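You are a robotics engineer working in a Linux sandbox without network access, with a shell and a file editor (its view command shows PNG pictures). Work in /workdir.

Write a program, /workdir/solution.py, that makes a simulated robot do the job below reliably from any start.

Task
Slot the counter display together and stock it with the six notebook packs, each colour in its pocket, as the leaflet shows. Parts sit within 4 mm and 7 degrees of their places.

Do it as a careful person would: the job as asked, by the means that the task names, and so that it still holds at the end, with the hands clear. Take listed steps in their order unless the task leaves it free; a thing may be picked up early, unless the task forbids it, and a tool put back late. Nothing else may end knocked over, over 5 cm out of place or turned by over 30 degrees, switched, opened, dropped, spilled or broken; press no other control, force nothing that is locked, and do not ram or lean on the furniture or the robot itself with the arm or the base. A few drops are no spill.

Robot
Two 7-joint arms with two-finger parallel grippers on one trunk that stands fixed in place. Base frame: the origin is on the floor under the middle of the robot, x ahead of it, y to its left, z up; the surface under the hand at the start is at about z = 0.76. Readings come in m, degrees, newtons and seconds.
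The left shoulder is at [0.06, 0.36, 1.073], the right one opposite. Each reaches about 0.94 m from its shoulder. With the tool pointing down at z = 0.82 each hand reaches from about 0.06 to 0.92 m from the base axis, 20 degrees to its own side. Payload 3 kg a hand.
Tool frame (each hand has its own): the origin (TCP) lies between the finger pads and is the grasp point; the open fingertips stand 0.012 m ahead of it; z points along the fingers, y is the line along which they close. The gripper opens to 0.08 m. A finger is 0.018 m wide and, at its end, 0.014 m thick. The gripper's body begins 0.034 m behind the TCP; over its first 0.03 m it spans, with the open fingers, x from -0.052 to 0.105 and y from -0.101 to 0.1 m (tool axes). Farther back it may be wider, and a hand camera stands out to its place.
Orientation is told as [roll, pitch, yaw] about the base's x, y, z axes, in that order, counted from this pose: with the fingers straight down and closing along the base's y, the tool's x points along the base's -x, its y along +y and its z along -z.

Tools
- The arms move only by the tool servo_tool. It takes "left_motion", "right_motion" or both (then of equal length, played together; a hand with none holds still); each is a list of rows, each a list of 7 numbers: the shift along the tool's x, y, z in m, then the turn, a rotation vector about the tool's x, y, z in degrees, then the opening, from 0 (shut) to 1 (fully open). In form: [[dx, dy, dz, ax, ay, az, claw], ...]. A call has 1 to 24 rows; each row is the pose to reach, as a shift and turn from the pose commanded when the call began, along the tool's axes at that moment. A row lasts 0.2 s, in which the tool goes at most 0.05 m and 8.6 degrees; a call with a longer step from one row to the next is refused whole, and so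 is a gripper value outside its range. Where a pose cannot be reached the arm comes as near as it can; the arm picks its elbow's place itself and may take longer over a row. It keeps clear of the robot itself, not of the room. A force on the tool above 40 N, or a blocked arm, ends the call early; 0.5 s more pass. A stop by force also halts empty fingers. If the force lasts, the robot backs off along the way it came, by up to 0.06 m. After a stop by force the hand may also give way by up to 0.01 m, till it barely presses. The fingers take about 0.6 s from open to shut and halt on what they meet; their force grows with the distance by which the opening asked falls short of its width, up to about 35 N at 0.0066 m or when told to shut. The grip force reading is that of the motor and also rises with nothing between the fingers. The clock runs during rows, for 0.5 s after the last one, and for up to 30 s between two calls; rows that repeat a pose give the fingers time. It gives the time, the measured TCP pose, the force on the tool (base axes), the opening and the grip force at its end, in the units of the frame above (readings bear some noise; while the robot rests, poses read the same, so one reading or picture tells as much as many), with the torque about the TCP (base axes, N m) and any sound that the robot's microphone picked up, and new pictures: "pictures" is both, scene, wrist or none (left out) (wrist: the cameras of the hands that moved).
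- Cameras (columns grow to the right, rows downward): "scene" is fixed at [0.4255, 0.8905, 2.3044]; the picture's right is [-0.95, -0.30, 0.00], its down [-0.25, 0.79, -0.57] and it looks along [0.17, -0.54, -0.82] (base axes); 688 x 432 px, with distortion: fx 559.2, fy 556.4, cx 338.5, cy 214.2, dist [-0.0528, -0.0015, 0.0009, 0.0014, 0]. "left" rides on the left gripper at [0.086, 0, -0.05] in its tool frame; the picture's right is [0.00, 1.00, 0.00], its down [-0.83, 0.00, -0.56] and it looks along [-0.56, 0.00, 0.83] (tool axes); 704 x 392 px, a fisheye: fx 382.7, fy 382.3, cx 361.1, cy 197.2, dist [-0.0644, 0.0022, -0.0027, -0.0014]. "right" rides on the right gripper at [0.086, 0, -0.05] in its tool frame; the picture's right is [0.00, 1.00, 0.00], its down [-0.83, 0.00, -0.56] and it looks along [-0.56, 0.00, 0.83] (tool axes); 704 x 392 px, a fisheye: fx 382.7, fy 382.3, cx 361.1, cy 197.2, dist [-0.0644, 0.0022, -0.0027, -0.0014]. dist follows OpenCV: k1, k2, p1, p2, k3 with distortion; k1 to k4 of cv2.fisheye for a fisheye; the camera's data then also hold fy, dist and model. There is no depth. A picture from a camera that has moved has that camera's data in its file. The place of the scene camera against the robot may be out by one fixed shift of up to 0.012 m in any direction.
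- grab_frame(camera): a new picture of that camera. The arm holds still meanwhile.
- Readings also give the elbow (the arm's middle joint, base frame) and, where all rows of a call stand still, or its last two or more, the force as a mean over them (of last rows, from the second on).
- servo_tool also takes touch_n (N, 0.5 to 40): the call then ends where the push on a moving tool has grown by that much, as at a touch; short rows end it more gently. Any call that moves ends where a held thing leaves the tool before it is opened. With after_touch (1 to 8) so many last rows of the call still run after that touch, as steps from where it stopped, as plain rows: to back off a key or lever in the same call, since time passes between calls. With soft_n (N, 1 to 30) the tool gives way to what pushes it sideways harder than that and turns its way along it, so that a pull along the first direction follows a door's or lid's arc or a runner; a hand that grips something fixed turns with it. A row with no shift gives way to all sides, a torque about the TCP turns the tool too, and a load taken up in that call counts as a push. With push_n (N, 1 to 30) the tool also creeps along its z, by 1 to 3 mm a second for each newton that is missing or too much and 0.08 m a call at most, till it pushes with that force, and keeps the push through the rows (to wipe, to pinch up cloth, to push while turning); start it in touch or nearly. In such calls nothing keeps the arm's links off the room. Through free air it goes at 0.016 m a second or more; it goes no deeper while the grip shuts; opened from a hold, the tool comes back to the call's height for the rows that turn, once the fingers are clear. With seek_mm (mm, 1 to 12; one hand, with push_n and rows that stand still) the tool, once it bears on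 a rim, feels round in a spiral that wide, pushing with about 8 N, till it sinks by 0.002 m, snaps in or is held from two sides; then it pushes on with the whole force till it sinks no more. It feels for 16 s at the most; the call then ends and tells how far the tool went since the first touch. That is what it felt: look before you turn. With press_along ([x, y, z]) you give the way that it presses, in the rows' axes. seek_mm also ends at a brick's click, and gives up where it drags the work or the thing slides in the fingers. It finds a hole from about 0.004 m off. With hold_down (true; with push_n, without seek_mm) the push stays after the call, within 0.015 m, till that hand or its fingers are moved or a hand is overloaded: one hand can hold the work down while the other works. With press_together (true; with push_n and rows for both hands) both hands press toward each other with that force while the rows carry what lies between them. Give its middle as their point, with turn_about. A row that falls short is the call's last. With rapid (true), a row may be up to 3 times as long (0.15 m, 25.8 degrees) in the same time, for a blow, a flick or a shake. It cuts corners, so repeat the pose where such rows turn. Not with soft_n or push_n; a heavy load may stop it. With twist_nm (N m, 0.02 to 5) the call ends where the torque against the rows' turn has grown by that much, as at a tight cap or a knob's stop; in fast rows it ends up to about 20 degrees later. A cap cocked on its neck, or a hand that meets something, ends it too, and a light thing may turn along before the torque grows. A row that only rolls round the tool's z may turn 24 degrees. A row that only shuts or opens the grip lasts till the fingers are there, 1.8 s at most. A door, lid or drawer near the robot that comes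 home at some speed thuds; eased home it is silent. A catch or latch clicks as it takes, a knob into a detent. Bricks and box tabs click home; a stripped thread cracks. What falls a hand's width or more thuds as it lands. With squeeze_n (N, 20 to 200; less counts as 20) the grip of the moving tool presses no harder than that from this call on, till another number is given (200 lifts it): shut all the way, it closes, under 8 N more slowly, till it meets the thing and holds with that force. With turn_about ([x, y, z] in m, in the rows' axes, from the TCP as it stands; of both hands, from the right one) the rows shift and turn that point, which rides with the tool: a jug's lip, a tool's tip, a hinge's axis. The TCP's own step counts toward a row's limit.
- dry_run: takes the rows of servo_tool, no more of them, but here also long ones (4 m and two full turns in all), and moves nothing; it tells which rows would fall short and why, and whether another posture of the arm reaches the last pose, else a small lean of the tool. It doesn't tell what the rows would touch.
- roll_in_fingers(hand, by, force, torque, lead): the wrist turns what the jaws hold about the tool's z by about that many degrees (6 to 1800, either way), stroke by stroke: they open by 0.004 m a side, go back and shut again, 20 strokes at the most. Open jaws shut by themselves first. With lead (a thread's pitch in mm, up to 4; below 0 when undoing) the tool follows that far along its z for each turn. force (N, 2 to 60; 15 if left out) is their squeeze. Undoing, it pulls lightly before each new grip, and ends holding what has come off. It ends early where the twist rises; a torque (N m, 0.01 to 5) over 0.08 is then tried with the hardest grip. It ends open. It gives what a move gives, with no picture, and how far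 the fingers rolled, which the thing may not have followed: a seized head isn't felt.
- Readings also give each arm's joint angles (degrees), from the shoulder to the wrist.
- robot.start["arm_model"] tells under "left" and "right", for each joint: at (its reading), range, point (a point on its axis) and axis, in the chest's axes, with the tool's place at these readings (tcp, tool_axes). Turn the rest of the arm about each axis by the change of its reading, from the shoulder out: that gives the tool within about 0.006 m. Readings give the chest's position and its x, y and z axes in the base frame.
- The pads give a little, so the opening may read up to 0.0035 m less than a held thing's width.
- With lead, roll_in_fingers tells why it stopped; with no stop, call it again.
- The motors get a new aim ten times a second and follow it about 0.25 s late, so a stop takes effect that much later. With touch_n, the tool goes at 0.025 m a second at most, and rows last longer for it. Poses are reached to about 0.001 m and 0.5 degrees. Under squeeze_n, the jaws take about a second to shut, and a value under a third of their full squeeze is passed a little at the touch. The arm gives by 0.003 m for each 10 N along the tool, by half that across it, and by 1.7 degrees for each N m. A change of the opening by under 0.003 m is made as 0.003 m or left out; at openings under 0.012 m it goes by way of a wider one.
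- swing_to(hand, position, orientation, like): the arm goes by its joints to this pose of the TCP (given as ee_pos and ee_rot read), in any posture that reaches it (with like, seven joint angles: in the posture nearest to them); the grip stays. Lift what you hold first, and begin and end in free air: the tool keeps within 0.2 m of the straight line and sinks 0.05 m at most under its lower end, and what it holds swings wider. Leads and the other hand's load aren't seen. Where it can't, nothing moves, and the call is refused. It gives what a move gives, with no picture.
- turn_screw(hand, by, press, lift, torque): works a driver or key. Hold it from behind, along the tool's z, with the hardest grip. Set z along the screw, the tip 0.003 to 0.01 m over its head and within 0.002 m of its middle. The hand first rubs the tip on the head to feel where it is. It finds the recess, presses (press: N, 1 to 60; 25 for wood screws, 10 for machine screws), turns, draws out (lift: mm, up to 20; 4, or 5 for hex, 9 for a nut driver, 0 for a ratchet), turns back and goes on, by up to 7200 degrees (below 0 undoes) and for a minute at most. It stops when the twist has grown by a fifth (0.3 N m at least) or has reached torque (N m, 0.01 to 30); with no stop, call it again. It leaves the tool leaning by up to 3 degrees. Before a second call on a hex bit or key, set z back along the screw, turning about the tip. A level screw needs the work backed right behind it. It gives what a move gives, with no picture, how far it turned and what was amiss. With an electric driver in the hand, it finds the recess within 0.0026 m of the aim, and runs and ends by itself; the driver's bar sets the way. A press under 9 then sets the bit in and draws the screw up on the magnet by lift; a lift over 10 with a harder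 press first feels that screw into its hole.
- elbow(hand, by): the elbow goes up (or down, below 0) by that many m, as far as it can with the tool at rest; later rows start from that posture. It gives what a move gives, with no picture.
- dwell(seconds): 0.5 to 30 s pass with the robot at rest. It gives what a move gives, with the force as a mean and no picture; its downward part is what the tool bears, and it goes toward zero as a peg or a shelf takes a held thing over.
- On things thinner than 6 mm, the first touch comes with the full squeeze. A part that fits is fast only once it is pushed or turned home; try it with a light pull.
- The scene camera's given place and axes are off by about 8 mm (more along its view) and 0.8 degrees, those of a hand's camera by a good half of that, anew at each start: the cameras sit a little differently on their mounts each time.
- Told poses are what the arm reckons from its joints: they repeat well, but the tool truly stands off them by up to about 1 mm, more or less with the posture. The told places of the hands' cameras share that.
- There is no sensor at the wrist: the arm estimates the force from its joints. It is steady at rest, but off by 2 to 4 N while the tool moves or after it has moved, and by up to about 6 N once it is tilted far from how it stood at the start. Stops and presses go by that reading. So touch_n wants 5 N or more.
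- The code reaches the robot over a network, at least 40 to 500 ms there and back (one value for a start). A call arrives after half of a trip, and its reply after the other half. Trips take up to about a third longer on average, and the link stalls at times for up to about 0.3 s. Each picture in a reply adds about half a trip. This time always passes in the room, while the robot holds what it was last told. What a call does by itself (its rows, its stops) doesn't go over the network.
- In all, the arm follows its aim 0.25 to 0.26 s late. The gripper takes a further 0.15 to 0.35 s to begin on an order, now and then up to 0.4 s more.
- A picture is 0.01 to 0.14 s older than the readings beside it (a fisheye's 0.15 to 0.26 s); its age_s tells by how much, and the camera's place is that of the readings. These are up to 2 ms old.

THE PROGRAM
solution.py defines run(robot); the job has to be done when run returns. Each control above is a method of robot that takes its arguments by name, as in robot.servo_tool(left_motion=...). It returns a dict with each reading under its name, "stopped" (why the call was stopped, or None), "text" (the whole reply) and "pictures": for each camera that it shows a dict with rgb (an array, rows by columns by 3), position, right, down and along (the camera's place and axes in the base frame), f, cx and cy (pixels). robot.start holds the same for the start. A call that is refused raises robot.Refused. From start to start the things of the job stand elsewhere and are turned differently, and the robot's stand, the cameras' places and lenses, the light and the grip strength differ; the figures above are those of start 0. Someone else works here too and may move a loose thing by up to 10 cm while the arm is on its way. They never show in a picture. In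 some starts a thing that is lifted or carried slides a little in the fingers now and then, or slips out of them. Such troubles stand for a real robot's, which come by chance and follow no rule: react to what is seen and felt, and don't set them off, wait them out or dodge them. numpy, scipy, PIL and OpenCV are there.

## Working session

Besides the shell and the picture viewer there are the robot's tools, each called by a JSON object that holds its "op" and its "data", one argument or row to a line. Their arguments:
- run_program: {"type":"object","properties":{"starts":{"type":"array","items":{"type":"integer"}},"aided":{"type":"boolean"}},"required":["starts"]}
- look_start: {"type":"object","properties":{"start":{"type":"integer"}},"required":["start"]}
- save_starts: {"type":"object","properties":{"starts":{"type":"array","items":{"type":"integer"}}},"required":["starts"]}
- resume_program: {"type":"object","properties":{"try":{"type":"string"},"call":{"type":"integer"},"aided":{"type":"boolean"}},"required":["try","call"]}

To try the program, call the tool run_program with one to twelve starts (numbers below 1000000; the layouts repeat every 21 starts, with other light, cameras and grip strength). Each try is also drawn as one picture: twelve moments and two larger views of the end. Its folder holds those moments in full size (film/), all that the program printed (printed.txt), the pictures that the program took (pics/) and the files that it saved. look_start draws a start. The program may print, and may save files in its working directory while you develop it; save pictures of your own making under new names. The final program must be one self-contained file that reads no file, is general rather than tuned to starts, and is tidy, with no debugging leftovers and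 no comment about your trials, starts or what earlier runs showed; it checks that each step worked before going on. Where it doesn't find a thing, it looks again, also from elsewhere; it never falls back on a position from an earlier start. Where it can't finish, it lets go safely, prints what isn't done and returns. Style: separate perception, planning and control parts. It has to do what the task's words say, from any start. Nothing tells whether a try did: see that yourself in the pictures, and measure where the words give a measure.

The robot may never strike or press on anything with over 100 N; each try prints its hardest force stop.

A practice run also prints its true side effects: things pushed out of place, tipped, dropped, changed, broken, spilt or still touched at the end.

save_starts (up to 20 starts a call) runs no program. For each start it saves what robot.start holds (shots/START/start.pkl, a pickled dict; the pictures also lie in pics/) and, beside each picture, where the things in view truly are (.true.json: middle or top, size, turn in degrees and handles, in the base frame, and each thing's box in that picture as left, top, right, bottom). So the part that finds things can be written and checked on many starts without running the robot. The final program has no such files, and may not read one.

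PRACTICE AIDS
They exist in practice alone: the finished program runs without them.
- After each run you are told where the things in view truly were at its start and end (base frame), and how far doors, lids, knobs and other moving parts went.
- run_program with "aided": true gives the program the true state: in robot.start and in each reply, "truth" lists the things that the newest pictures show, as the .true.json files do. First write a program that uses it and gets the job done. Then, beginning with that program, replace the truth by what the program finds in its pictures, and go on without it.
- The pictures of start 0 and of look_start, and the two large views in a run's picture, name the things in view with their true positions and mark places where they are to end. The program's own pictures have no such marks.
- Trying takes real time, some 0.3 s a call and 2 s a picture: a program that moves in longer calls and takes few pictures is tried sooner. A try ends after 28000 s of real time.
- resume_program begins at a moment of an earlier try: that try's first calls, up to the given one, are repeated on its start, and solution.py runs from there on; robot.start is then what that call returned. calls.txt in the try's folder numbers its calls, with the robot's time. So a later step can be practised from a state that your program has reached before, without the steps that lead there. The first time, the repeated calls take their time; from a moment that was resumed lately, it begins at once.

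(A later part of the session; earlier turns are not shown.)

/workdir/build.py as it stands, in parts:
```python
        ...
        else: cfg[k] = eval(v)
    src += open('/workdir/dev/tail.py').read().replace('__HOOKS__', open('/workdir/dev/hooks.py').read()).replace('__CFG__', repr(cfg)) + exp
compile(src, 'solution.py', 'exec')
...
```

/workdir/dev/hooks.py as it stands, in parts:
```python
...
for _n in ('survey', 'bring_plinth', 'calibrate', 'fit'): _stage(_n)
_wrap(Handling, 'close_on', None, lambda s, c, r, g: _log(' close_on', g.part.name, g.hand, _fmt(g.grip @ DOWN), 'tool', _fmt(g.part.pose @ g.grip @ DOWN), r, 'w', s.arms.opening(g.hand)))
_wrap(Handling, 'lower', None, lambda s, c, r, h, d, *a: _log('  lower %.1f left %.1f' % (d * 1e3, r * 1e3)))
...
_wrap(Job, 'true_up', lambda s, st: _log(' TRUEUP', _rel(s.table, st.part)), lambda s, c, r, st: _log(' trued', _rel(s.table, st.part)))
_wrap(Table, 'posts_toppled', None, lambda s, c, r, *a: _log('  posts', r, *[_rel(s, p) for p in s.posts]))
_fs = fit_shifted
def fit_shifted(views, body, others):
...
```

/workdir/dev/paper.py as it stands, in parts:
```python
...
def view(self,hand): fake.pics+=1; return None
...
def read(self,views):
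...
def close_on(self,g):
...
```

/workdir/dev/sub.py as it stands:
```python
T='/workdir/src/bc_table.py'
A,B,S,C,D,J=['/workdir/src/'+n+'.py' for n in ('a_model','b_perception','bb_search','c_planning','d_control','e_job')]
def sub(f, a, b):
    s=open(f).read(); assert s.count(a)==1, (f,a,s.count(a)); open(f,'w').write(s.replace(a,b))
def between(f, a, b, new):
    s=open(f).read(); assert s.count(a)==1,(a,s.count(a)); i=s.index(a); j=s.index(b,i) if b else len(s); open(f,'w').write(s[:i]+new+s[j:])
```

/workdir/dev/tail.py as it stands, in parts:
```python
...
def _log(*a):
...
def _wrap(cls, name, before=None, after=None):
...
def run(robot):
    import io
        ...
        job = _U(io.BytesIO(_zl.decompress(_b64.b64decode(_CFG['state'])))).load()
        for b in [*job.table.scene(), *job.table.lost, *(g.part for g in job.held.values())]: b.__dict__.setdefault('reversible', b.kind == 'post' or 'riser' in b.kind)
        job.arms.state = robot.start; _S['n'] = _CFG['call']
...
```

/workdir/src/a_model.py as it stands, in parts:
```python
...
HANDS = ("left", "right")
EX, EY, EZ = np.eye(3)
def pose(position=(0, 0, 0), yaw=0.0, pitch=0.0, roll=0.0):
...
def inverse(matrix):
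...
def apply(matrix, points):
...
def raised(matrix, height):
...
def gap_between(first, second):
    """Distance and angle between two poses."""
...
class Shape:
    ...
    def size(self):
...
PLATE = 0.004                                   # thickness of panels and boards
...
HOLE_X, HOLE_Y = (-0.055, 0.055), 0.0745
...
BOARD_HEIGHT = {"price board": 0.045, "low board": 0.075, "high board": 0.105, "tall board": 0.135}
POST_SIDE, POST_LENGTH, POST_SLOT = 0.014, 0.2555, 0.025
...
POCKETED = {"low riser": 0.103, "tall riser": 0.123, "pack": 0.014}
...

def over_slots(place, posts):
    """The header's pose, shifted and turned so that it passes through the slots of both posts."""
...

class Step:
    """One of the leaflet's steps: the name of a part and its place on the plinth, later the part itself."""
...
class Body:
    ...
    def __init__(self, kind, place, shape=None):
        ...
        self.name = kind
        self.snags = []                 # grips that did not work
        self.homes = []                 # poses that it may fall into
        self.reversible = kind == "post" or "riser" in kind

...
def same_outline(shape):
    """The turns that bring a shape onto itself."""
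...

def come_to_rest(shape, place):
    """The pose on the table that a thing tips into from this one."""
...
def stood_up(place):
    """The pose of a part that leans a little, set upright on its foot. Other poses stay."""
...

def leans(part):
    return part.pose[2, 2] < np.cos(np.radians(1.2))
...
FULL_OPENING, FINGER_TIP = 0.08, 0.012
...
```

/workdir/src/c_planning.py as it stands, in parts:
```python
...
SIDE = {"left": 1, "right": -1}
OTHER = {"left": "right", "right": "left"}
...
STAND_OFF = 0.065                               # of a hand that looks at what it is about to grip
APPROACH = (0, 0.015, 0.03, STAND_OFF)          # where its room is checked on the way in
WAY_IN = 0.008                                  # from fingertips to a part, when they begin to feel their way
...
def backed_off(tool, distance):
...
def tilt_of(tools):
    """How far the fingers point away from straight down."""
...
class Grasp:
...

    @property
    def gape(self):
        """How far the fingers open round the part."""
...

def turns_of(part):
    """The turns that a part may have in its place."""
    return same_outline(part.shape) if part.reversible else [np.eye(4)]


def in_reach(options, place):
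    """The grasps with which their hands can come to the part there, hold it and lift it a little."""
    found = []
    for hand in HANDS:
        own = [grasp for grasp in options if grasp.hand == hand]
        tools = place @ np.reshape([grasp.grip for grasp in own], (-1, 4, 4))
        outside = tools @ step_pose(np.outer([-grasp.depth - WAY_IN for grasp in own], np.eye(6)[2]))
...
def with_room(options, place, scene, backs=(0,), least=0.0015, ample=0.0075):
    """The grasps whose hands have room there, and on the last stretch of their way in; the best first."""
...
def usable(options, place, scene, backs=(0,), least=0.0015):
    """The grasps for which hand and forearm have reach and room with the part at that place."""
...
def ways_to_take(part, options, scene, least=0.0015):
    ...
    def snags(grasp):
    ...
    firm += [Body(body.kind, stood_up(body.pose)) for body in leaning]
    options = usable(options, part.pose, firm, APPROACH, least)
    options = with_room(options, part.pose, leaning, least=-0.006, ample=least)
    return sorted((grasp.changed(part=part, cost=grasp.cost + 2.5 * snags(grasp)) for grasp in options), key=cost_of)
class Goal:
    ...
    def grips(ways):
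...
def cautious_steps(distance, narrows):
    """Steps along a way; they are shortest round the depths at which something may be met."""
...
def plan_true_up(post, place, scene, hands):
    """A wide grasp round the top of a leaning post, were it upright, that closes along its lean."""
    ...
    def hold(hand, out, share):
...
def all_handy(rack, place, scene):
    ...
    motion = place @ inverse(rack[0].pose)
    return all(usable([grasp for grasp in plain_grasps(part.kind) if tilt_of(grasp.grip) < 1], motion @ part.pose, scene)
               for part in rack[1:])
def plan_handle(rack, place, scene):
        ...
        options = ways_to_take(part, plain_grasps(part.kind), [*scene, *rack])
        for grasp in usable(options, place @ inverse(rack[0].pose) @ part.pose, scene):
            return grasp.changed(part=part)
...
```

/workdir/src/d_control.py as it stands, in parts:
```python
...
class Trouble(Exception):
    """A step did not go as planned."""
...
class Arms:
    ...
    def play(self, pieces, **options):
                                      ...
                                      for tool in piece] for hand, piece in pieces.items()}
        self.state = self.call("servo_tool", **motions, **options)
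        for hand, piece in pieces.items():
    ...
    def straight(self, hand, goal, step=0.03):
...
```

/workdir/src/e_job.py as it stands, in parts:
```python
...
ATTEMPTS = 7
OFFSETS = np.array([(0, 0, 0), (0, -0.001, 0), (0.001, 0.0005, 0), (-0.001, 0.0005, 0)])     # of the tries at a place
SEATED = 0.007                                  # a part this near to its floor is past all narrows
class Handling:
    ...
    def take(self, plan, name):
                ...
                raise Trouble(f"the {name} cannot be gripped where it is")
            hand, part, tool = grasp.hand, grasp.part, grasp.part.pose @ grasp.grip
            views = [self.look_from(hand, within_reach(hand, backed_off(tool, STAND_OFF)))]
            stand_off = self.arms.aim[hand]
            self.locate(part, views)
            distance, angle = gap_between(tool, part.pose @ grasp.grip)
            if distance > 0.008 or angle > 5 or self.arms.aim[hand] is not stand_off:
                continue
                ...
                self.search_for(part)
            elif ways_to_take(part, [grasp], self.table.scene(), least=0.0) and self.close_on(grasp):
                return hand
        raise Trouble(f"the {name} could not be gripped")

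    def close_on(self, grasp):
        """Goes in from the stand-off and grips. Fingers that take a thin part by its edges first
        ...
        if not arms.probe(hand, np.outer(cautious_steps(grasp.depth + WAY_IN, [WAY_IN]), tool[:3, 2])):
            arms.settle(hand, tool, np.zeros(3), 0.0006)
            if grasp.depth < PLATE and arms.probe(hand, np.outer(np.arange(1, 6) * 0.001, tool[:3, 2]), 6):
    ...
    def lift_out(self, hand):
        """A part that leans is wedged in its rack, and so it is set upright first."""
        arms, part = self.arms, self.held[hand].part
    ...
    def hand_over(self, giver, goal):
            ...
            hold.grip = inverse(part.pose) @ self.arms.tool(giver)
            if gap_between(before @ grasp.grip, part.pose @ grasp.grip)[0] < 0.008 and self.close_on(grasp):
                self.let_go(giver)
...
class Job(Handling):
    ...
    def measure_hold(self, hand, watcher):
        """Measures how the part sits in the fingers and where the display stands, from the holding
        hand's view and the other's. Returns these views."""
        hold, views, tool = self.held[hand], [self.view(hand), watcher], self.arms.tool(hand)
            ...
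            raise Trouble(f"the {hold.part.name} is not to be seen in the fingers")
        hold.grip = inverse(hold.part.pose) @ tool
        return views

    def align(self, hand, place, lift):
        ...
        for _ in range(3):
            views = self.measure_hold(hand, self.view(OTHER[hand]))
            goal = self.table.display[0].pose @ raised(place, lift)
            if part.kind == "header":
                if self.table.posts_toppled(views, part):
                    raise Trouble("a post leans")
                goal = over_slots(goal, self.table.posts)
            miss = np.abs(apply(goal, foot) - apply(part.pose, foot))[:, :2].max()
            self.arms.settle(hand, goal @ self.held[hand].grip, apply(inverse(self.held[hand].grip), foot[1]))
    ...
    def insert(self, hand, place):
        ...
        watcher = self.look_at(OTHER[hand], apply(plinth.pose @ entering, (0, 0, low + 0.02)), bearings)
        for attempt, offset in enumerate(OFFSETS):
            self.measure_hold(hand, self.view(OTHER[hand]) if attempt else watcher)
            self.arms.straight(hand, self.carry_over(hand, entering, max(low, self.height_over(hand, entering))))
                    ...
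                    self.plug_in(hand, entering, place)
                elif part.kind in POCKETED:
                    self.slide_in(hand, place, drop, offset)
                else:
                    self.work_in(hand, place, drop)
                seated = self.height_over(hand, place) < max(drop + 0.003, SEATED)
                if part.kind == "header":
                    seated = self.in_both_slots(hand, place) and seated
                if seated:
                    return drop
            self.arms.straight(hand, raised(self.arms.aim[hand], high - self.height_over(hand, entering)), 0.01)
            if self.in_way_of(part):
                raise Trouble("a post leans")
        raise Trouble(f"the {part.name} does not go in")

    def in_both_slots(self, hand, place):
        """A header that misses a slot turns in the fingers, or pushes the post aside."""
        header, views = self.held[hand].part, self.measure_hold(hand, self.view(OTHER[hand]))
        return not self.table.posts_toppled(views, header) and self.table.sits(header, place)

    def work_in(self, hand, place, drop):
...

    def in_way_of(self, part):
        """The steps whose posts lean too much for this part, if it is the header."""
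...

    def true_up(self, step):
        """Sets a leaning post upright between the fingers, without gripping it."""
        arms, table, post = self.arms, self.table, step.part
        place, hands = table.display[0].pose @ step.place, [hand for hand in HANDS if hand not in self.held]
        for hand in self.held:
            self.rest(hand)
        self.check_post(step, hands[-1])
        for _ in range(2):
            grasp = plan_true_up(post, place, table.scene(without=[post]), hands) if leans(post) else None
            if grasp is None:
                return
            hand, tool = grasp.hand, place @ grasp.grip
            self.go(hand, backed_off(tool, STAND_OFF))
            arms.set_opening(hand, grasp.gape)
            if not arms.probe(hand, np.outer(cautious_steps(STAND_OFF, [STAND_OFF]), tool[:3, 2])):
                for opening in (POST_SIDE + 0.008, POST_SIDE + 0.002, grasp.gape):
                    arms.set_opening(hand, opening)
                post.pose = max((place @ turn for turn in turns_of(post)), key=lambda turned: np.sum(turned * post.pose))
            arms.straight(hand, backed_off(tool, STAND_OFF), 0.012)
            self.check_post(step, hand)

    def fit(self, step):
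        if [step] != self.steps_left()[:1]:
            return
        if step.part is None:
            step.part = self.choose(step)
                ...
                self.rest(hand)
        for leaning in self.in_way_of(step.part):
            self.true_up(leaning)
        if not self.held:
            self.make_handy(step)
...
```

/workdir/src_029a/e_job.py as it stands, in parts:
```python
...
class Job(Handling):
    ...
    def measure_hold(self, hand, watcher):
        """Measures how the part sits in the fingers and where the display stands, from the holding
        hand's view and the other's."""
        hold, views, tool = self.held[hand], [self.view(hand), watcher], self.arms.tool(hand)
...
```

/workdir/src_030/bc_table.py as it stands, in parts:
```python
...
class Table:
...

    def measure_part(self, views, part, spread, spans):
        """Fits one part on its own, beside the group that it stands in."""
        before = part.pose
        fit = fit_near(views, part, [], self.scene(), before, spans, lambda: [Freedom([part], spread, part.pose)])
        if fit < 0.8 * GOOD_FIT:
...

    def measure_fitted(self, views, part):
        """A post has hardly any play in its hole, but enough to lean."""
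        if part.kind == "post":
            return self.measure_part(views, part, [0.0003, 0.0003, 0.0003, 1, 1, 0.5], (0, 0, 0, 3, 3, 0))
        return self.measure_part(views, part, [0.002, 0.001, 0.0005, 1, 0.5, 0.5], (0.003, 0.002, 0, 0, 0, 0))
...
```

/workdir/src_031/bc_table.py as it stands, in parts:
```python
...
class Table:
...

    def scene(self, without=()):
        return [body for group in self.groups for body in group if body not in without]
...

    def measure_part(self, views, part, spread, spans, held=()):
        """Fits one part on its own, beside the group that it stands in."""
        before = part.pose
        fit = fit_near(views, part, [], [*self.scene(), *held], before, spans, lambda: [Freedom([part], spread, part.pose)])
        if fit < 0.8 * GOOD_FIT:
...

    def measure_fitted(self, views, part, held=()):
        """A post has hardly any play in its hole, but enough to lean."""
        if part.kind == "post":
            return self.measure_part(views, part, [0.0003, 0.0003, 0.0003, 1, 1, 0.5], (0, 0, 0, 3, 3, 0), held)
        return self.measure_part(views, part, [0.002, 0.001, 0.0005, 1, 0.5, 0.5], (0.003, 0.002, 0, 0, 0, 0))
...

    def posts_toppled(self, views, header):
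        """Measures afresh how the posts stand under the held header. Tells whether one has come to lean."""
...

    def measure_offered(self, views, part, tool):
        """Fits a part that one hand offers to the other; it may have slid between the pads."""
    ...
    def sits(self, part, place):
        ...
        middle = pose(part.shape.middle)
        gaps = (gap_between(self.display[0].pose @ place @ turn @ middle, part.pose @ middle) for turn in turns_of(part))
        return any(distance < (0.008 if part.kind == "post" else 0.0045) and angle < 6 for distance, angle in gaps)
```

View /workdir/v/a.png

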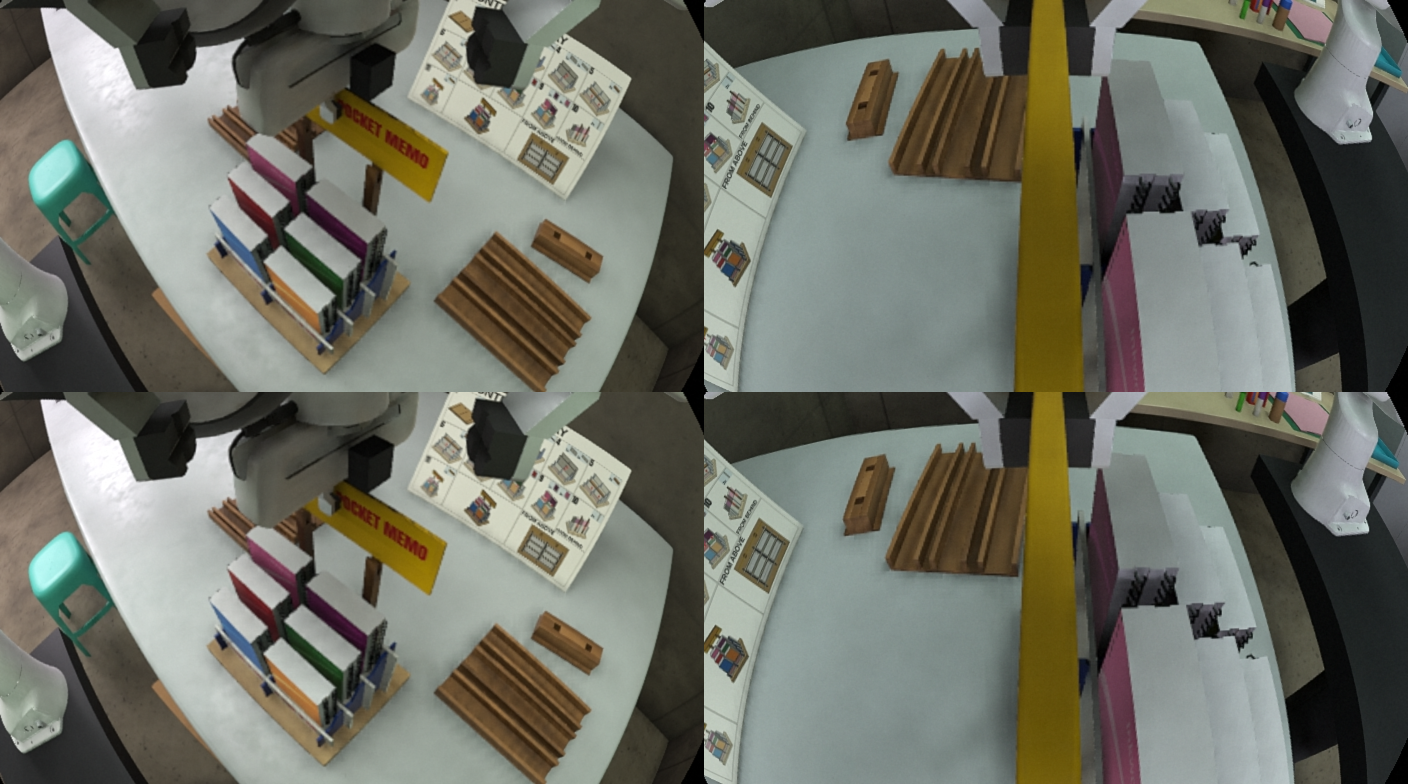

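```bash
cd /workdir && for d in runs/02[78]_* runs/031_start{38,47,48}; do if grep -q "fit header" $d/log.txt; then echo "## $d"; sed -n '/===== fit header/,$p' $d/log.txt | grep -E "held|lower|inserted|part header|Trouble|push_n" | sed 's/  */ /g; s/servo_tool //; s/moved.*rel/rel/' | cut -c1-150 | head -14; fi; done
```

```text
## runs/027_start15
[ 763 1328.1] part header True (-0.02 0.29 -0.00 | 0.15 0.00 -0.06) sup 0.91
[ 775 1351.9] held True rel (-0.4 73.7 308.1 | 0.19 0.24 -0.17) sup 0.91 0.92
[ 779 1356.8] held True rel (0.6 73.3 267.9 | -0.08 0.27 -0.26) sup 0.74 0.90
[ 783 1360.4] held True rel (-0.0 75.5 265.2 | -0.30 -0.24 -0.22) sup 0.91 0.89
[ 789 1366.1] held True rel (0.4 74.8 267.2 | 0.08 -0.03 -0.18) sup 0.91 0.88
[ 794 1375.9] lower 33.6 left 6.5
[ 794 1375.9] inserted, height 3.0 drop 0.0
[ 799 1380.7] part header True (-0.78 -0.27 0.55 | -0.15 0.11 0.03) sup 0.84
## runs/027_start16
[1003 1621.6] part header True (0.00 0.01 -0.00 | 0.02 -0.00 0.01) sup 0.90
[1015 1643.6] held True rel (0.9 74.2 308.2 | 0.43 -0.13 -0.36) sup 0.57 0.86
[1019 1648.4] held True rel (-1.2 75.7 265.5 | -0.23 0.50 0.59) sup 0.75 0.88
[1025 1653.8] held True rel (-0.7 74.6 266.9 | -0.02 -0.00 0.20) sup 0.70 0.85
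[1029 1662.4] lower 33.9 left 5.2
[1029 1662.4] inserted, height 1.7 drop 0.0
[1034 1667.0] part header True (-0.51 0.15 0.22 | 0.26 0.18 -0.21) sup 0.93
## runs/027_start18
[ 842 1503.0] part header True (0.01 -0.36 0.00 | -0.29 -0.00 0.02) sup 0.93
[ 854 1524.2] held True rel (2.0 75.0 309.5 | 0.48 -1.17 -0.46) sup 0.85 0.73
[ 858 1530.2] held True rel (-1.0 75.3 266.7 | 0.47 0.13 0.06) sup 0.85 0.65
[ 863 1540.7] lower 33.4 left 7.2
[ 863 1540.7] inserted, height 3.7 drop 0.0
[ 868 1545.5] part header True (-1.15 1.64 0.18 | 1.87 0.22 0.31) sup 0.71
## runs/027_start19
[ 766 1375.7] part header True (-0.01 -0.26 -0.00 | -0.20 0.00 0.03) sup 0.87
[ 778 1400.4] held True rel (1.6 73.5 309.2 | 0.77 0.13 0.29) sup 0.62 0.88
[ 782 1405.4] held True rel (-0.1 75.1 266.3 | 0.04 -0.43 -0.35) sup 0.60 0.87
[ 788 1411.4] held True rel (0.5 73.7 266.7 | 0.34 -0.04 0.14) sup 0.62 0.89
[ 793 1421.3] lower 33.9 left 7.4
[ 793 1421.3] inserted, height 3.9 drop 0.0
[ 798 1426.1] part header True (-1.09 -0.08 0.61 | 0.21 0.37 0.45) sup 0.91
## runs/027_start20
[1144 1874.0] part header True (-0.00 0.00 0.00 | -0.01 0.00 0.01) sup 0.94
[1154 1891.5] held True rel (1.0 75.7 309.0 | 0.74 0.20 0.10) sup 0.72 0.77
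[1158 1896.5] held True rel (-0.6 75.4 267.0 | 0.59 0.10 -0.00) sup 0.80 0.80
[1163 1906.0] lower 33.9 left 6.3
[1163 1906.0] inserted, height 2.8 drop 0.0
[1168 1910.7] part header True (0.77 0.89 0.98 | 1.49 -0.39 -0.50) sup 0.61
## runs/027_start22
[ 852 1412.9] part header True (-0.00 -1.07 0.00 | -0.89 -0.00 0.06) sup 0.88
[ 866 1438.4] held True rel (0.3 74.7 307.7 | 0.84 -0.35 0.12) sup 0.84 0.83
[ 870 1443.1] held True rel (-0.3 75.0 266.1 | 0.07 0.38 -0.43) sup 0.79 0.79
[ 876 1448.5] held True rel (-0.2 75.9 266.8 | -0.05 -0.20 -0.43) sup 0.83 0.82
[ 879 1451.0] held True rel (0.2 74.9 266.4 | -0.02 -0.30 0.10) sup 0.84 0.79
[ 883 1459.3] lower 33.6 left 5.9
[ 883 1459.3] inserted, height 2.4 drop 0.0
[ 888 1463.8] part header True (-0.30 -0.31 0.55 | 0.12 0.21 0.25) sup 0.84
## runs/027_start28
[ 768 1285.2] part header True (0.01 -0.09 -0.00 | -0.05 -0.00 -0.05) sup 0.92
[ 778 1302.7] held True rel (1.0 75.7 306.0 | 0.89 0.82 0.41) sup 0.43 0.83
[ 782 1307.5] held True rel (0.3 75.8 263.7 | 0.61 -0.41 -0.33) sup 0.61 0.86
[ 788 1312.9] held True rel (0.0 74.7 267.2 | 0.10 0.14 0.11) sup 0.78 0.82
[ 793 1322.2] lower 33.0 left 4.9
[ 793 1322.2] inserted, height 1.4 drop 0.0
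[ 798 1327.5] part header True (-0.57 0.92 0.34 | 0.91 0.42 0.02) sup 0.87
## runs/027_start33
[1120 2179.0] part header True (0.00 0.02 -0.00 | -0.05 0.00 0.05) sup 0.95
[1132 2201.0] held True rel (8.1 75.2 307.5 | 0.81 0.94 -0.63) sup 0.85 0.86
[1136 2206.6] held True rel (-0.7 75.3 267.9 | 0.43 0.11 0.11) sup 0.82 0.80
[1141 2217.5] lower 34.3 left 6.2
[1141 2217.5] inserted, height 2.7 drop 0.0
[1146 2222.5] part header False (-0.03 0.19 0.05 | 0.22 0.08 0.01) sup 0.29
[1147 2222.5] Trouble: the header does not sit in its place
[1211 2405.3] held True rel (2.7 75.0 308.7 | 0.31 -0.32 -0.27) sup 0.13 0.93
[1215 2411.3] held True rel (0.8 75.1 267.6 | 0.11 -1.17 -0.23) sup 0.05 0.88
[1217 2418.9] lower 34.6 left 2.6
[1217 2418.9] inserted, height -0.9 drop 0.0
[1222 2424.7] part header False (-0.00 -0.29 -0.11 | -0.09 -0.00 0.15) sup 0.13
[1223 2424.7] Trouble: the header does not sit in its place
[1240 2476.1] Trouble: the right hand fell short of its goal
## runs/028_start21
[1150 2302.4] part header True (0.02 -0.12 -0.00 | -0.09 0.00 0.00) sup 0.93
[1161 2322.6] held True rel (-1.5 75.3 303.9 | 0.34 0.25 0.11) sup 0.87 0.88
[1165 2327.4] held True rel (0.2 74.1 267.1 | -0.13 -0.03 0.16) sup 0.64 0.89
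[1167 2333.5] lower 32.6 left 2.7
[1167 2333.5] inserted, height -0.8 drop 0.0
[1172 2337.6] part header True (0.61 0.66 -0.58 | 0.51 -0.14 -0.00) sup 0.91
## runs/028_start24
[ 923 1701.8] part header True (-0.00 0.00 0.00 | 0.00 -0.00 -0.00) sup 0.93
[ 933 1721.3] held True rel (2.8 71.9 310.6 | -0.21 0.07 0.11) sup 0.52 0.76
[ 937 1727.3] held True rel (-0.8 75.6 267.7 | -0.04 1.54 0.07) sup 0.40 0.79
[ 943 1732.9] held True rel (-1.5 74.2 268.0 | 0.06 0.09 0.12) sup 0.37 0.78
[ 946 1735.4] held True rel (0.8 74.5 267.6 | 0.07 -0.55 0.04) sup 0.77 0.68
[ 951 1745.4] lower 32.2 left 4.2
[ 951 1745.4] inserted, height 0.7 drop 0.0
[ 956 1750.1] part header False (-0.00 -0.12 -0.18 | -0.12 0.13 0.32) sup 0.29
[ 957 1750.1] Trouble: the header does not sit in its place
[ 972 1780.3] Trouble: there is no room for the tall riser
[ 976 1815.2] Trouble: there is no room for the tall riser
[ 976 1815.2] Trouble: there is no room for the tall riser
[ 976 1815.2] Trouble: there is no room for the tall riser
## runs/028_start25
[1054 1858.9] part header True (0.01 0.07 -0.00 | 0.06 -0.00 -0.01) sup 0.89
[1066 1881.5] held True rel (-3.2 73.2 310.5 | 0.27 -0.24 -0.07) sup 0.48 0.90
[1070 1887.2] held True rel (-0.4 75.0 269.2 | 0.38 0.20 -0.09) sup 0.81 0.90
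[1075 1897.2] lower 33.3 left 4.9
[1075 1897.2] inserted, height 1.4 drop 0.0
[1080 1902.4] part header True (-0.92 -0.04 0.16 | 0.34 0.32 -0.04) sup 0.83
## runs/028_start26
[ 951 1922.6] part header True (-0.00 -0.00 0.00 | -0.00 -0.00 -0.00) sup 0.95
[ 963 1951.0] held True rel (-0.2 74.8 309.8 | 0.38 0.65 0.29) sup 0.84 0.67
[ 967 1957.7] held True rel (-0.3 75.1 269.8 | 0.18 1.42 0.02) sup 0.83 0.73
[ 970 1964.5] lower 33.6 left 32.3
[ 971 1969.6] . {'push_n': 7, 'press_along': [0.02792163872356888, -0.0, 0.9996101150403545]} l [0.6021 0.0043 1.0701] F[-2.3, -0.3, 6.9] w0.0042
[ 974 1971.4] held True rel (-1.3 74.3 303.2 | -0.01 0.81 -0.04) sup 0.77 0.85
[ 978 1977.6] held True rel (0.2 73.8 266.5 | -0.03 -0.41 0.26) sup 0.90 0.67
[ 983 1989.4] lower 33.4 left 5.1
[ 983 1989.4] inserted, height 1.6 drop 0.0
[ 988 1994.7] part header True (-1.53 -0.75 -0.47 | 0.21 0.64 0.38) sup 0.82
## runs/028_start29
[ 802 1509.3] part header True (-0.00 0.00 0.00 | 0.00 -0.00 0.00) sup 0.94
[ 815 1540.0] held True rel (0.7 73.7 291.9 | -0.18 -1.59 0.06) sup 0.85 0.75
[ 819 1546.0] held True rel (-1.1 75.0 268.4 | -0.11 0.61 0.05) sup 0.88 0.76
[ 824 1557.6] lower 33.7 left 4.7
[ 824 1557.6] inserted, height 1.2 drop 0.0
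[ 829 1562.7] part header False (-3.00 -2.16 0.01 | -0.06 0.17 -0.50) sup 0.19
[ 830 1562.7] Trouble: the header does not sit in its place
[ 847 1606.3] Trouble: the left hand was stopped in row 4 (left hand): the arm was blocked (forearm on something outside); the commanded pose is now t
[ 886 1679.5] held True rel (0.1 75.6 309.6 | -0.16 -0.72 -0.17) sup 0.79 0.91
[ 890 1686.1] held True rel (0.4 75.1 267.3 | -0.14 -0.46 -0.14) sup 0.82 0.93
[ 895 1697.7] lower 33.4 left 3.8
[ 895 1697.7] inserted, height 0.3 drop 0.0
[ 900 1703.4] part header False (0.80 -0.30 0.48 | 0.71 0.66 0.29) sup 0.14
[ 901 1703.4] Trouble: the header does not sit in its place
## runs/028_start30
[ 941 1814.4] part header True (-0.00 0.00 0.00 | 0.00 0.00 -0.00) sup 0.94
[ 954 1842.0] held True rel (0.5 74.8 310.7 | 0.20 -0.25 0.01) sup 0.26 0.82
[ 958 1848.2] held True rel (-0.2 75.4 269.8 | -0.00 0.80 -0.05) sup 0.11 0.88
[ 963 1857.8] lower 33.5 left 19.9
[ 964 1863.0] . {'push_n': 7, 'press_along': [0.00523596383141958, 0.00698116460057274, 0.9999619232868701]} l [ 0.6067 -0.0618 1.0589] F[-0.4, -0.5, 
[ 967 1865.0] held True rel (-8.1 70.7 311.6 | -0.45 11.74 0.03) sup 0.00 0.80
[ 971 1872.0] held True rel (0.1 77.2 268.1 | 0.40 1.10 -0.24) sup 0.00 0.83
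[ 977 1878.4] held True rel (-0.4 74.7 268.3 | -0.15 0.01 -0.15) sup 0.00 0.89
[ 983 1884.8] held True rel (0.4 74.4 268.1 | -0.24 -0.09 -0.18) sup 0.00 0.84
[ 988 1893.3] lower 33.2 left 32.7
[ 989 1898.5] . {'push_n': 7, 'press_along': [0.224951054343865, 0.003401186245594212, 0.9743641285893618]} l [ 0.6062 -0.0611 1.0704] F[-0.3, 0.2, 6.
[ 992 1900.3] held True rel (0.2 73.7 303.2 | -0.15 -0.83 -0.17) sup 0.00 0.90
[ 996 1906.2] held True rel (0.9 74.0 268.6 | 0.05 0.12 0.34) sup 0.00 0.87
[1002 1912.6] held True rel (0.5 74.4 268.9 | 0.05 0.17 0.21) sup 0.00 0.86
## runs/031_start38
[ 785 1474.2] part header True (-0.00 0.00 0.00 | 0.00 0.00 0.00) sup 0.95
[ 798 1503.1] held True rel (2.5 73.7 308.5 | 0.04 0.64 -0.09) sup 0.10 0.92
[ 802 1509.4] held True rel (0.4 74.4 266.3 | 0.20 -0.07 -0.05) sup 0.83 0.86
[ 808 1515.6] held True rel (0.0 73.9 266.1 | -0.24 -0.30 0.51) sup 0.84 0.89
[ 813 1526.7] lower 33.0 left 4.1
[ 815 1526.7] held True rel (0.4 74.3 239.1 | 0.14 0.04 0.48) sup 0.84 0.86
[ 815 1526.7] inserted, height 0.6 drop 0.0
[ 820 1534.6] part header True (-0.56 0.77 -0.47 | 0.80 0.58 0.73) sup 0.93
## runs/031_start47
[ 818 1516.2] part header True (-0.00 -0.13 -0.00 | -0.11 -0.00 0.02) sup 0.89
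[ 831 1545.1] held True rel (-0.1 75.4 309.1 | -0.11 -0.09 0.29) sup 0.67 0.91
[ 835 1550.7] held True rel (0.1 76.3 267.1 | -0.12 -0.10 0.06) sup 0.57 0.84
[ 839 1554.5] held True rel (-0.7 76.3 266.6 | -0.02 0.51 2.38) sup 0.53 0.90
[ 845 1560.3] held True rel (0.4 73.5 266.6 | 0.17 -0.01 0.71) sup 0.54 0.87
[ 849 1569.8] lower 32.6 left 3.7
[ 851 1569.8] held True rel (0.1 75.3 238.5 | 0.18 0.45 -0.15) sup 0.67 0.87
[ 851 1569.8] inserted, height 0.0 drop 0.0
[ 856 1576.8] part header True (-0.17 0.51 -0.54 | 0.44 0.29 0.07) sup 0.90
## runs/031_start48
[ 806 1429.4] part header True (-0.00 0.00 0.00 | 0.00 0.00 -0.00) sup 0.94
[ 820 1455.0] held True rel (-1.8 73.8 308.5 | 0.51 0.38 0.56) sup 0.12 0.82
[ 824 1460.6] held True rel (0.8 74.6 267.3 | 0.28 -0.03 -0.19) sup 0.24 0.80
[ 830 1465.9] held True rel (0.3 73.6 267.6 | 0.37 -0.06 -0.23) sup 0.24 0.86
[ 830 1465.9] Trouble: a post leans
[ 845 1499.7] held True rel (-1.6 75.0 309.1 | -0.12 0.32 0.29) sup 0.27 0.88
[ 849 1505.2] held True rel (0.2 75.5 267.6 | 0.13 -0.40 0.04) sup 0.24 0.87
[ 849 1505.2] Trouble: a post leans
[ 860 1532.3] held True rel (-0.2 72.6 307.3 | 0.02 0.08 -0.06) sup 0.27 0.82
[ 864 1537.9] held True rel (0.2 74.9 267.5 | -0.24 0.32 -0.13) sup 0.13 0.86
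[ 870 1543.2] held True rel (-0.1 73.5 266.8 | -0.03 -0.54 -1.03) sup 0.33 0.84
[ 870 1543.2] Trouble: a post leans
[ 882 1572.5] held True rel (0.2 72.8 307.5 | -0.01 -0.19 -0.30) sup 0.27 0.90
[ 886 1578.3] held True rel (0.3 75.0 266.8 | 0.04 -0.04 -0.41) sup 0.27 0.84
```

```bash
cd /workdir && python - <<'E'
exec(open('/workdir/dev/sub.py').read())
# --- header
between(A,'def over_slots(place, posts):','class Step:','')
sub(A,'''        self.snags = []                 # grips that did not work
''','''        self.snags = []                 # grips that did not work
        self.misses = 0                 # how often it did not go into its place
''')
sub(A,'''def come_to_rest(shape, place):''','''def turns_of(part):
    """The turns that a part may have in its place."""
    return same_outline(part.shape) if part.reversible else [np.eye(4)]


def turned_like(part, place):
    """The part's pose in that place, the way round that it is now."""
    return max((place @ turn for turn in turns_of(part)), key=lambda turned: np.sum(turned[:3, :3] * part.pose[:3, :3]))


def come_to_rest(shape, place):''')
between(C,'def turns_of(part):','def in_reach(','')
between(T,'    def posts_toppled(self, views, header):','    def measure_offered(','')
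between(T,'''    @property
    def posts(self):''','    def scene(self','')
sub(T,'''    def measure_part(self, views, part, spread, spans, held=()):''','''    def measure_part(self, views, part, spread, spans):''')
sub(T,'''[*self.scene(), *held], before, spans''','''self.scene(), before, spans''')
sub(T,'''    def measure_fitted(self, views, part, held=()):''','''    def measure_fitted(self, views, part):''')
sub(T,'''(0, 0, 0, 3, 3, 0), held)''','''(0, 0, 0, 3, 3, 0))''')
sub(T,'''        gaps = (gap_between(self.display[0].pose @ place @ turn @ middle, part.pose @ middle) for turn in turns_of(part))
        return any(distance < (0.008 if part.kind == "post" else 0.0045) and angle < 6 for distance, angle in gaps)''',
'''        distance, angle = gap_between(turned_like(part, self.display[0].pose @ place) @ middle, part.pose @ middle)
        return distance < (0.008 if part.kind == "post" else 0.0045) and angle < 6''')
sub(J,'''            views = self.measure_hold(hand, self.view(OTHER[hand]))
            goal = self.table.display[0].pose @ raised(place, lift)
            if part.kind == "header":
                if self.table.posts_toppled(views, part):
                    raise Trouble("a post leans")
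                goal = over_slots(goal, self.table.posts)
''','''            self.measure_hold(hand, self.view(OTHER[hand]))
            goal = self.table.display[0].pose @ raised(place, lift)
''')
sub(J,'''        hand's view and the other's. Returns these views."""''','''        hand's view and the other's."""''')
sub(J,'''        hold.grip = inverse(hold.part.pose) @ tool
        return views
''','''        hold.grip = inverse(hold.part.pose) @ tool
''')
sub(J,'''        for attempt, offset in enumerate(OFFSETS):
            self.measure_hold''','''        for attempt in range(1 if part.kind == "header" else 4):
            offset = OFFSETS[part.misses % len(OFFSETS)]
            self.measure_hold''')
sub(J,'''                elif part.kind in POCKETED:
                    self.slide_in(hand, place, drop, offset)
                else:
                    self.work_in(hand, place, drop)
                seated = self.height_over(hand, place) < max(drop + 0.003, SEATED)
                if part.kind == "header":
                    seated = self.in_both_slots(hand, place) and seated
                if seated:
                    return drop
            self.arms.straight(hand, raised(self.arms.aim[hand], high - self.height_over(hand, entering)), 0.01)
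            if self.in_way_of(part):
                raise Trouble("a post leans")
        raise Trouble(f"the {part.name} does not go in")

    def in_both_slots(self, hand, place):
        """A header that misses a slot turns in the fingers, or pushes the post aside."""
        header, views = self.held[hand].part, self.measure_hold(hand, self.view(OTHER[hand]))
        return not self.table.posts_toppled(views, header) and self.table.sits(header, place)
''','''                elif part.kind in POCKETED:
                    self.slide_in(hand, place, drop, offset)
                elif part.kind in BOARD_HEIGHT:
                    self.work_in(hand, place, drop)
                elif self.hang_in(hand, place):
                    return drop
                if part.kind != "header" and self.height_over(hand, place) < max(drop + 0.003, SEATED):
                    return drop
            part.misses += 1
            self.arms.straight(hand, raised(self.arms.aim[hand], high - self.height_over(hand, entering)), 0.01)
        raise Trouble(f"the {part.name} does not go in")

    def hang_in(self, hand, place):
        """Lowers the header into the posts. Tells whether it is in both: where it misses one, it turns in the fingers."""
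        self.lower(hand, self.height_over(hand, place) + 0.0035)
        self.measure_hold(hand, self.view(OTHER[hand]))
        feet = apply(inverse(self.table.display[0].pose @ place) @ self.held[hand].part.pose, np.outer(HOLE_X, EX))
        return feet[:, 2].max() < POST_SLOT / 2
''')
sub(J,'''OFFSETS = np.array([(0, 0, 0), (0, -0.001, 0), (0.001, 0.0005, 0), (-0.001, 0.0005, 0)])     # of the tries at a place''',
'''OFFSETS = np.array([(0, 0, 0), (0, -1, 0), (0, 1.2, 0), (1, 0, 0), (-1, 0, 0), (0, -1.8, 0), (0, 2, 0)]) / 1000    # of the tries at a place''')
between(J,'    def in_way_of(self, part):','    def fit(self, step):','''    def true_up(self, step):
        """Looks at a post from its side and from the front. If it leans, sets it upright between the fingers."""
        arms, table, post = self.arms, self.table, step.part
        hands = [hand for hand in HANDS if hand not in self.held]
        hand = max(hands, key=lambda hand: -SIDE[hand] * step.place[0, 3])
        for attempt in range(3):
            self.check(step, [self.look_at(hand, post.middle + 0.07 * EZ, (bearing, bearing - 15, bearing + 15))
                              for bearing in (100, 15)])
            place = table.display[0].pose @ step.place
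            grasp = plan_true_up(post, place, table.scene(without=[post]), hands) if leans(post) else None
            if grasp is None or attempt == 2:
                break
            hand, tool = grasp.hand, place @ grasp.grip
            self.go(hand, backed_off(tool, STAND_OFF))
            arms.set_opening(hand, grasp.gape)
            if not arms.probe(hand, np.outer(cautious_steps(STAND_OFF, [STAND_OFF]), tool[:3, 2])):
                for opening in (POST_SIDE + 0.008, POST_SIDE + 0.002, grasp.gape):
                    arms.set_opening(hand, opening)
                post.pose = turned_like(post, place)
            arms.straight(hand, backed_off(tool, STAND_OFF), 0.012)
        if leans(post):
            raise Trouble("a post leans")
        post.pose = turned_like(post, place)

''')
sub(J,'''        for leaning in self.in_way_of(step.part):
            self.true_up(leaning)
''','''        if step.name == "header":
            for hand in self.held:
                self.rest(hand)
            for post in (step for step in self.steps if step.name == "post"):
                self.true_up(post)
''')
# --- leaning plates
sub(A,'''def leans(part):''','''def as_gripped(part):
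    """The pose in which a part is gripped: the fingers set a leaning plate upright on their way in."""
    return stood_up(part.pose) if part.shape.size[1] == PLATE else part.pose


def leans(part):''')
sub(C,'''    options = usable(options, part.pose, firm, APPROACH, least)
    options = with_room(options, part.pose, leaning, least=-0.006, ample=least)''','''    options = usable(options, as_gripped(part), firm, APPROACH, least)
    options = with_room(options, as_gripped(part), leaning, least=-0.006, ample=least)''')
sub(C,'''if tilt_of(grasp.grip) < 1], motion @ part.pose, scene)''','''if tilt_of(grasp.grip) < 1], motion @ as_gripped(part), scene)''')
sub(C,'''place @ inverse(rack[0].pose) @ part.pose, scene):''','''place @ inverse(rack[0].pose) @ as_gripped(part), scene):''')
sub(J,'''grasp.hand, grasp.part, grasp.part.pose @ grasp.grip
            views = [self.look_from''','''grasp.hand, grasp.part, as_gripped(grasp.part) @ grasp.grip
            views = [self.look_from''')
sub(J,'''gap_between(tool, part.pose @ grasp.grip)
            if distance > 0.008 or angle > 5 or''','''gap_between(tool, as_gripped(part) @ grasp.grip)
            if distance > 0.008 or angle > 5 or''')
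sub(J,'''least=0.0) and self.close_on(grasp):
                return hand''','''least=0.0) and self.close_on(grasp, as_gripped(part)):
                return hand''')
sub(J,'''< 0.008 and self.close_on(grasp):''','''< 0.008 and self.close_on(grasp, part.pose):''')
between(J,'    def close_on(self, grasp):','            arms.settle(hand, tool, np.zeros(3), 0.0006)','''    def close_on(self, grasp, place):
        """Goes in from the stand-off, rights the part to that pose, and grips. Fingers that take a thin
        part by its edges first feel for what it lies on."""
        arms, hand, part, tool = self.arms, grasp.hand, grasp.part, place @ grasp.grip
        lean = ((part.pose - place) @ backed_off(grasp.grip, grasp.depth - FINGER_TIP))[:3, 3]
        steps = cautious_steps(grasp.depth + WAY_IN, [WAY_IN])
        part.snags.append(grasp.first_grip)
        arms.set_opening(hand, grasp.gape)
        arms.straight(hand, pose(lean) @ backed_off(tool, grasp.depth + WAY_IN), 0.015)
        if not arms.probe(hand, np.outer(steps, tool[:3, 2]) - np.outer(np.clip((steps - WAY_IN) / 0.009 - 0.4, 0, 1), lean)):
            part.pose = place
''')
sub(J,'''        """A part that leans is wedged in its rack, and so it is set upright first."""''','''        """A post that leans is wedged in its stand, and so it is set upright first."""''')
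H='/workdir/dev/hooks.py'
sub(H,'''lambda s, c, r, g: _log(' close_on\'''','''lambda s, c, r, g, pl: _log(' close_on\'''')
between(H,"_wrap(Table, 'posts_toppled'","_fs = fit_shifted",'')
sub('/workdir/dev/tail.py',"b.__dict__.setdefault('reversible', b.kind == 'post' or 'riser' in b.kind)","b.__dict__.setdefault('reversible', b.kind == 'post' or 'riser' in b.kind); b.__dict__.setdefault('misses', 0)")
E
python dev/why.py 031_start32:439; sed -n 1,80p dev/paper.py
```

```text
== 031_start32 439 price board (540.3 227.5 766.0 | -3.66 0.02 -92.21) snags 0 held {}
plinth (531.9 -91.5 760.0 | 0.00 -0.00 -92.82) [('board rack', '(679.8 222.1 760.0 | 0.00 -0.00 -92.20)'), ('pack rack', '(730.6 -408.3 760.0 | 0.00 -0.00 -90.98)'), ('post stand', '(897.7 -370.9 760.0 | 0.00 0.00 117.40)'), ('tall riser', '(440.0 -348.3 760.0 | 0.00 0.00 0.00)'), ('tall riser', '(540.0 -448.3 760.0 | 0.00 0.00 180.00)'), ('low riser', '(440.0 151.7 760.0 | 0.00 0.00 90.00)'), ('low riser', '(465.0 326.7 760.0 | 0.00 0.00 90.00)')]
all 1900
reach 349
table only 322
room (0,) 0
room (0, 0.015, 0.03) 0
room (0, 0.015, 0.03, 0.065) 0
ways 57
    left (0.0 0.0 44.0 | 0.00 0.00 0.00) tilt 4 cost 0.4 0.004 0.013
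    left (0.0 0.0 44.0 | 0.00 0.00 -180.00) tilt 4 cost 0.4 0.004 0.013
    right (0.0 0.0 44.0 | 0.00 0.00 -180.00) tilt 4 cost 0.9 0.004 0.013
    left (35.0 0.0 44.0 | 0.00 0.00 -180.00) tilt 4 cost 1.0 0.004 0.013
    left (-35.0 0.0 44.0 | 0.00 0.00 0.00) tilt 4 cost 1.1 0.004 0.013
    left (50.0 0.0 44.0 | 0.00 0.00 -180.00) tilt 4 cost 1.3 0.004 0.013
direct 16 takers 68
# kinematic dry run of the whole job with perfect perception
exec(open('/workdir/dev/lib.py').read())
LAY=pickle.load(open('/workdir/dev/layouts.pkl','rb'))
for s,p in {0:(.8946,-.356,-87),1:(.970,-.366,-99),9:(.933,-.388,-115),6:(.90,-.40,-110),15:(.93,-.40,-80),19:(.91,-.43,-100)}.items(): LAY[s]['post stand']=pose((*p[:2],.76),p[2])
class Fake:
    class Refused(Exception): pass
    def __init__(s,st):
        s.start=st; s.T={h:pose(st[h+'_ee_pos'])@DOWN for h in HANDS}; s.w={h:.08 for h in HANDS}; s.n=0; s.rows=0; s.pics=0; s.worst=(1,''); s.grab={}
    def swing_to(s,**kw): return s.servo_tool()
    def servo_tool(s,**kw):
        s.n+=1
        for h in HANDS:
            rows=kw.get(h+'_motion')
            if rows:
                P=[s.T[h]]+[s.T[h]@step_pose(r[:6]) for r in rows]; s.rows+=len(rows)
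                for a,b in zip(P,P[1:]):
                    d,an=gap_between(a,b); assert d<=.05 and an<=8.6,(d,an)
                    W=Wrist(h,b)
                    for bad,tag in ((W.stretch>.7145,'REACH'),(abs(W.twist)>162,'TWIST'),(tilt_of(b)>25 and not (W.bend<145 and W.roll<min(140,6*W.bend)),'BEND')):
                        if bad and log[-1:]!=[tag]: log.append(tag)
                s.T[h]=rigid(P[-1]); s.w[h]=rows[-1][6]*.08
                if h in s.grab: s.w[h]=max(s.w[h],s.grab[h])
                if h in job.held: s.w[h]=max(s.w[h],job.held[h].width)
        if s.n>12:
            c=clearance(hand_movers(.08),inverse(s.T['right'])@s.T['left'],hand_movers(.08))[0]
            if c<.02: log.append('HANDS%.0f'%(c*1e3))
        out={'stopped':None}
        for h in HANDS:
            out.update({h+'_ee_pos':s.T[h][:3,3],h+'_ee_rot':Rotation.from_matrix((s.T[h]@DOWN)[:3,:3]).as_euler('xyz',degrees=True),h+'_gripper_width':s.w[h],h+'_contact_force':[0,0,10],h+'_joint angles':[0]*7})
        return out
def view(self,hand): fake.pics+=1; return None
Handling.view=view
def read(self,views):
    for g in [self.display,*self.racks]: place_bodies(g,L[g[0].kind])
    self.loose=[[Body(*r)] for r in L['risers']]
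    for p,c in zip(self.racks[1][1:],['red','purple','pink','blue','orange','green']): p.name=c+' pack'
Table.read=read; Table.calibrate=lambda *a:1; Table.confirm=Table.measure_part=Table.measure_held=Table.measure_offered=lambda *a,**k:True
co=Handling.close_on
def close_on(self,g):
    part=g.part; fake.grab={g.hand:g.width}; r=co(self,g); fake.grab={}
    pt=tilt_of(part.pose@g.grip); cam=apply(g.grip,CAMERA_IN_TOOL)
    log.append(f"{part.name.replace(' ','')[:6]}:{g.hand[0]}{g.grip[0,3]*1e3:.0f}d{g.depth*1e3:.0f}"+(f"p{pt:.0f}{'u' if cam[2]>g.grip[2,3]+.045 else 'd'}" if pt>1 else '')+(f"c{g.cost:.1f}" if g.cost>1.5 or part.kind=='post' else ''))
    return r
Handling.close_on=close_on
pr=Job.slide_rack
def pull(self,r,g): log.append('S%.0f/%.0f['%(gap_between(g,r[0].pose)[0]*1e3,gap_between(g,r[0].pose)[1])); pr(self,r,g); log.append(']')
Job.slide_rack=pull
dp=Handling.drag
def drag(self,g,h,t,n): log.append('d%s%d'%(h[0],len(t))); dp(self,g,h,t,n)
Handling.drag=drag
lo=Handling.lower
Handling.lower=lambda self,h,d,*a: (lo(self,h,d,*a)+(0.004 if d in (0.012,0.016) else 0))
pt=plan_carry
def plan_carry(*a):
    r=pt(*a); log.append('carry%.0f/%.0f'%(turn_to(r[1][0],r[1][-1]),1e3*gap_between(r[1][0],r[1][-1])[0]) if r else 'NOCARRY'); return r
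Table.track=lambda *a: None
nu=Handling.nudge
def nudge(self,r,f): b=r.pose; k=nu(self,r,f); log.append('NUDGE%.0f'%(gap_between(b,r.pose)[0]*1e3)); return k
Handling.nudge=nudge
ho=Handling.hand_over
def hand_over(self,*a): log.append('OVER'); ho(self,*a)
Handling.hand_over=hand_over
rl=Job.release
def release(self,h,p,d):
    if d: log.append('v%.0f'%(d*1e3))
    rl(self,h,p,d)
Job.release=release
ro=route
def route(*a):
    p,r=ro(*a)
    if r<.001: log.append('room%.0f'%(r*1e3))
    return p,r
ATTEMPTS=1
def setup(s):
    global L,fake,job,log
    L=LAY[s]; fake=Fake(pickle.load(open(f'/workdir/shots/{s}/start.pkl','rb'))); job=Job(fake); log=[]
if __name__=='__main__':
  for s in map(int,sys.argv[1:]):
    setup(s); t=time.time()
    try: job.work(); job.finish()
```

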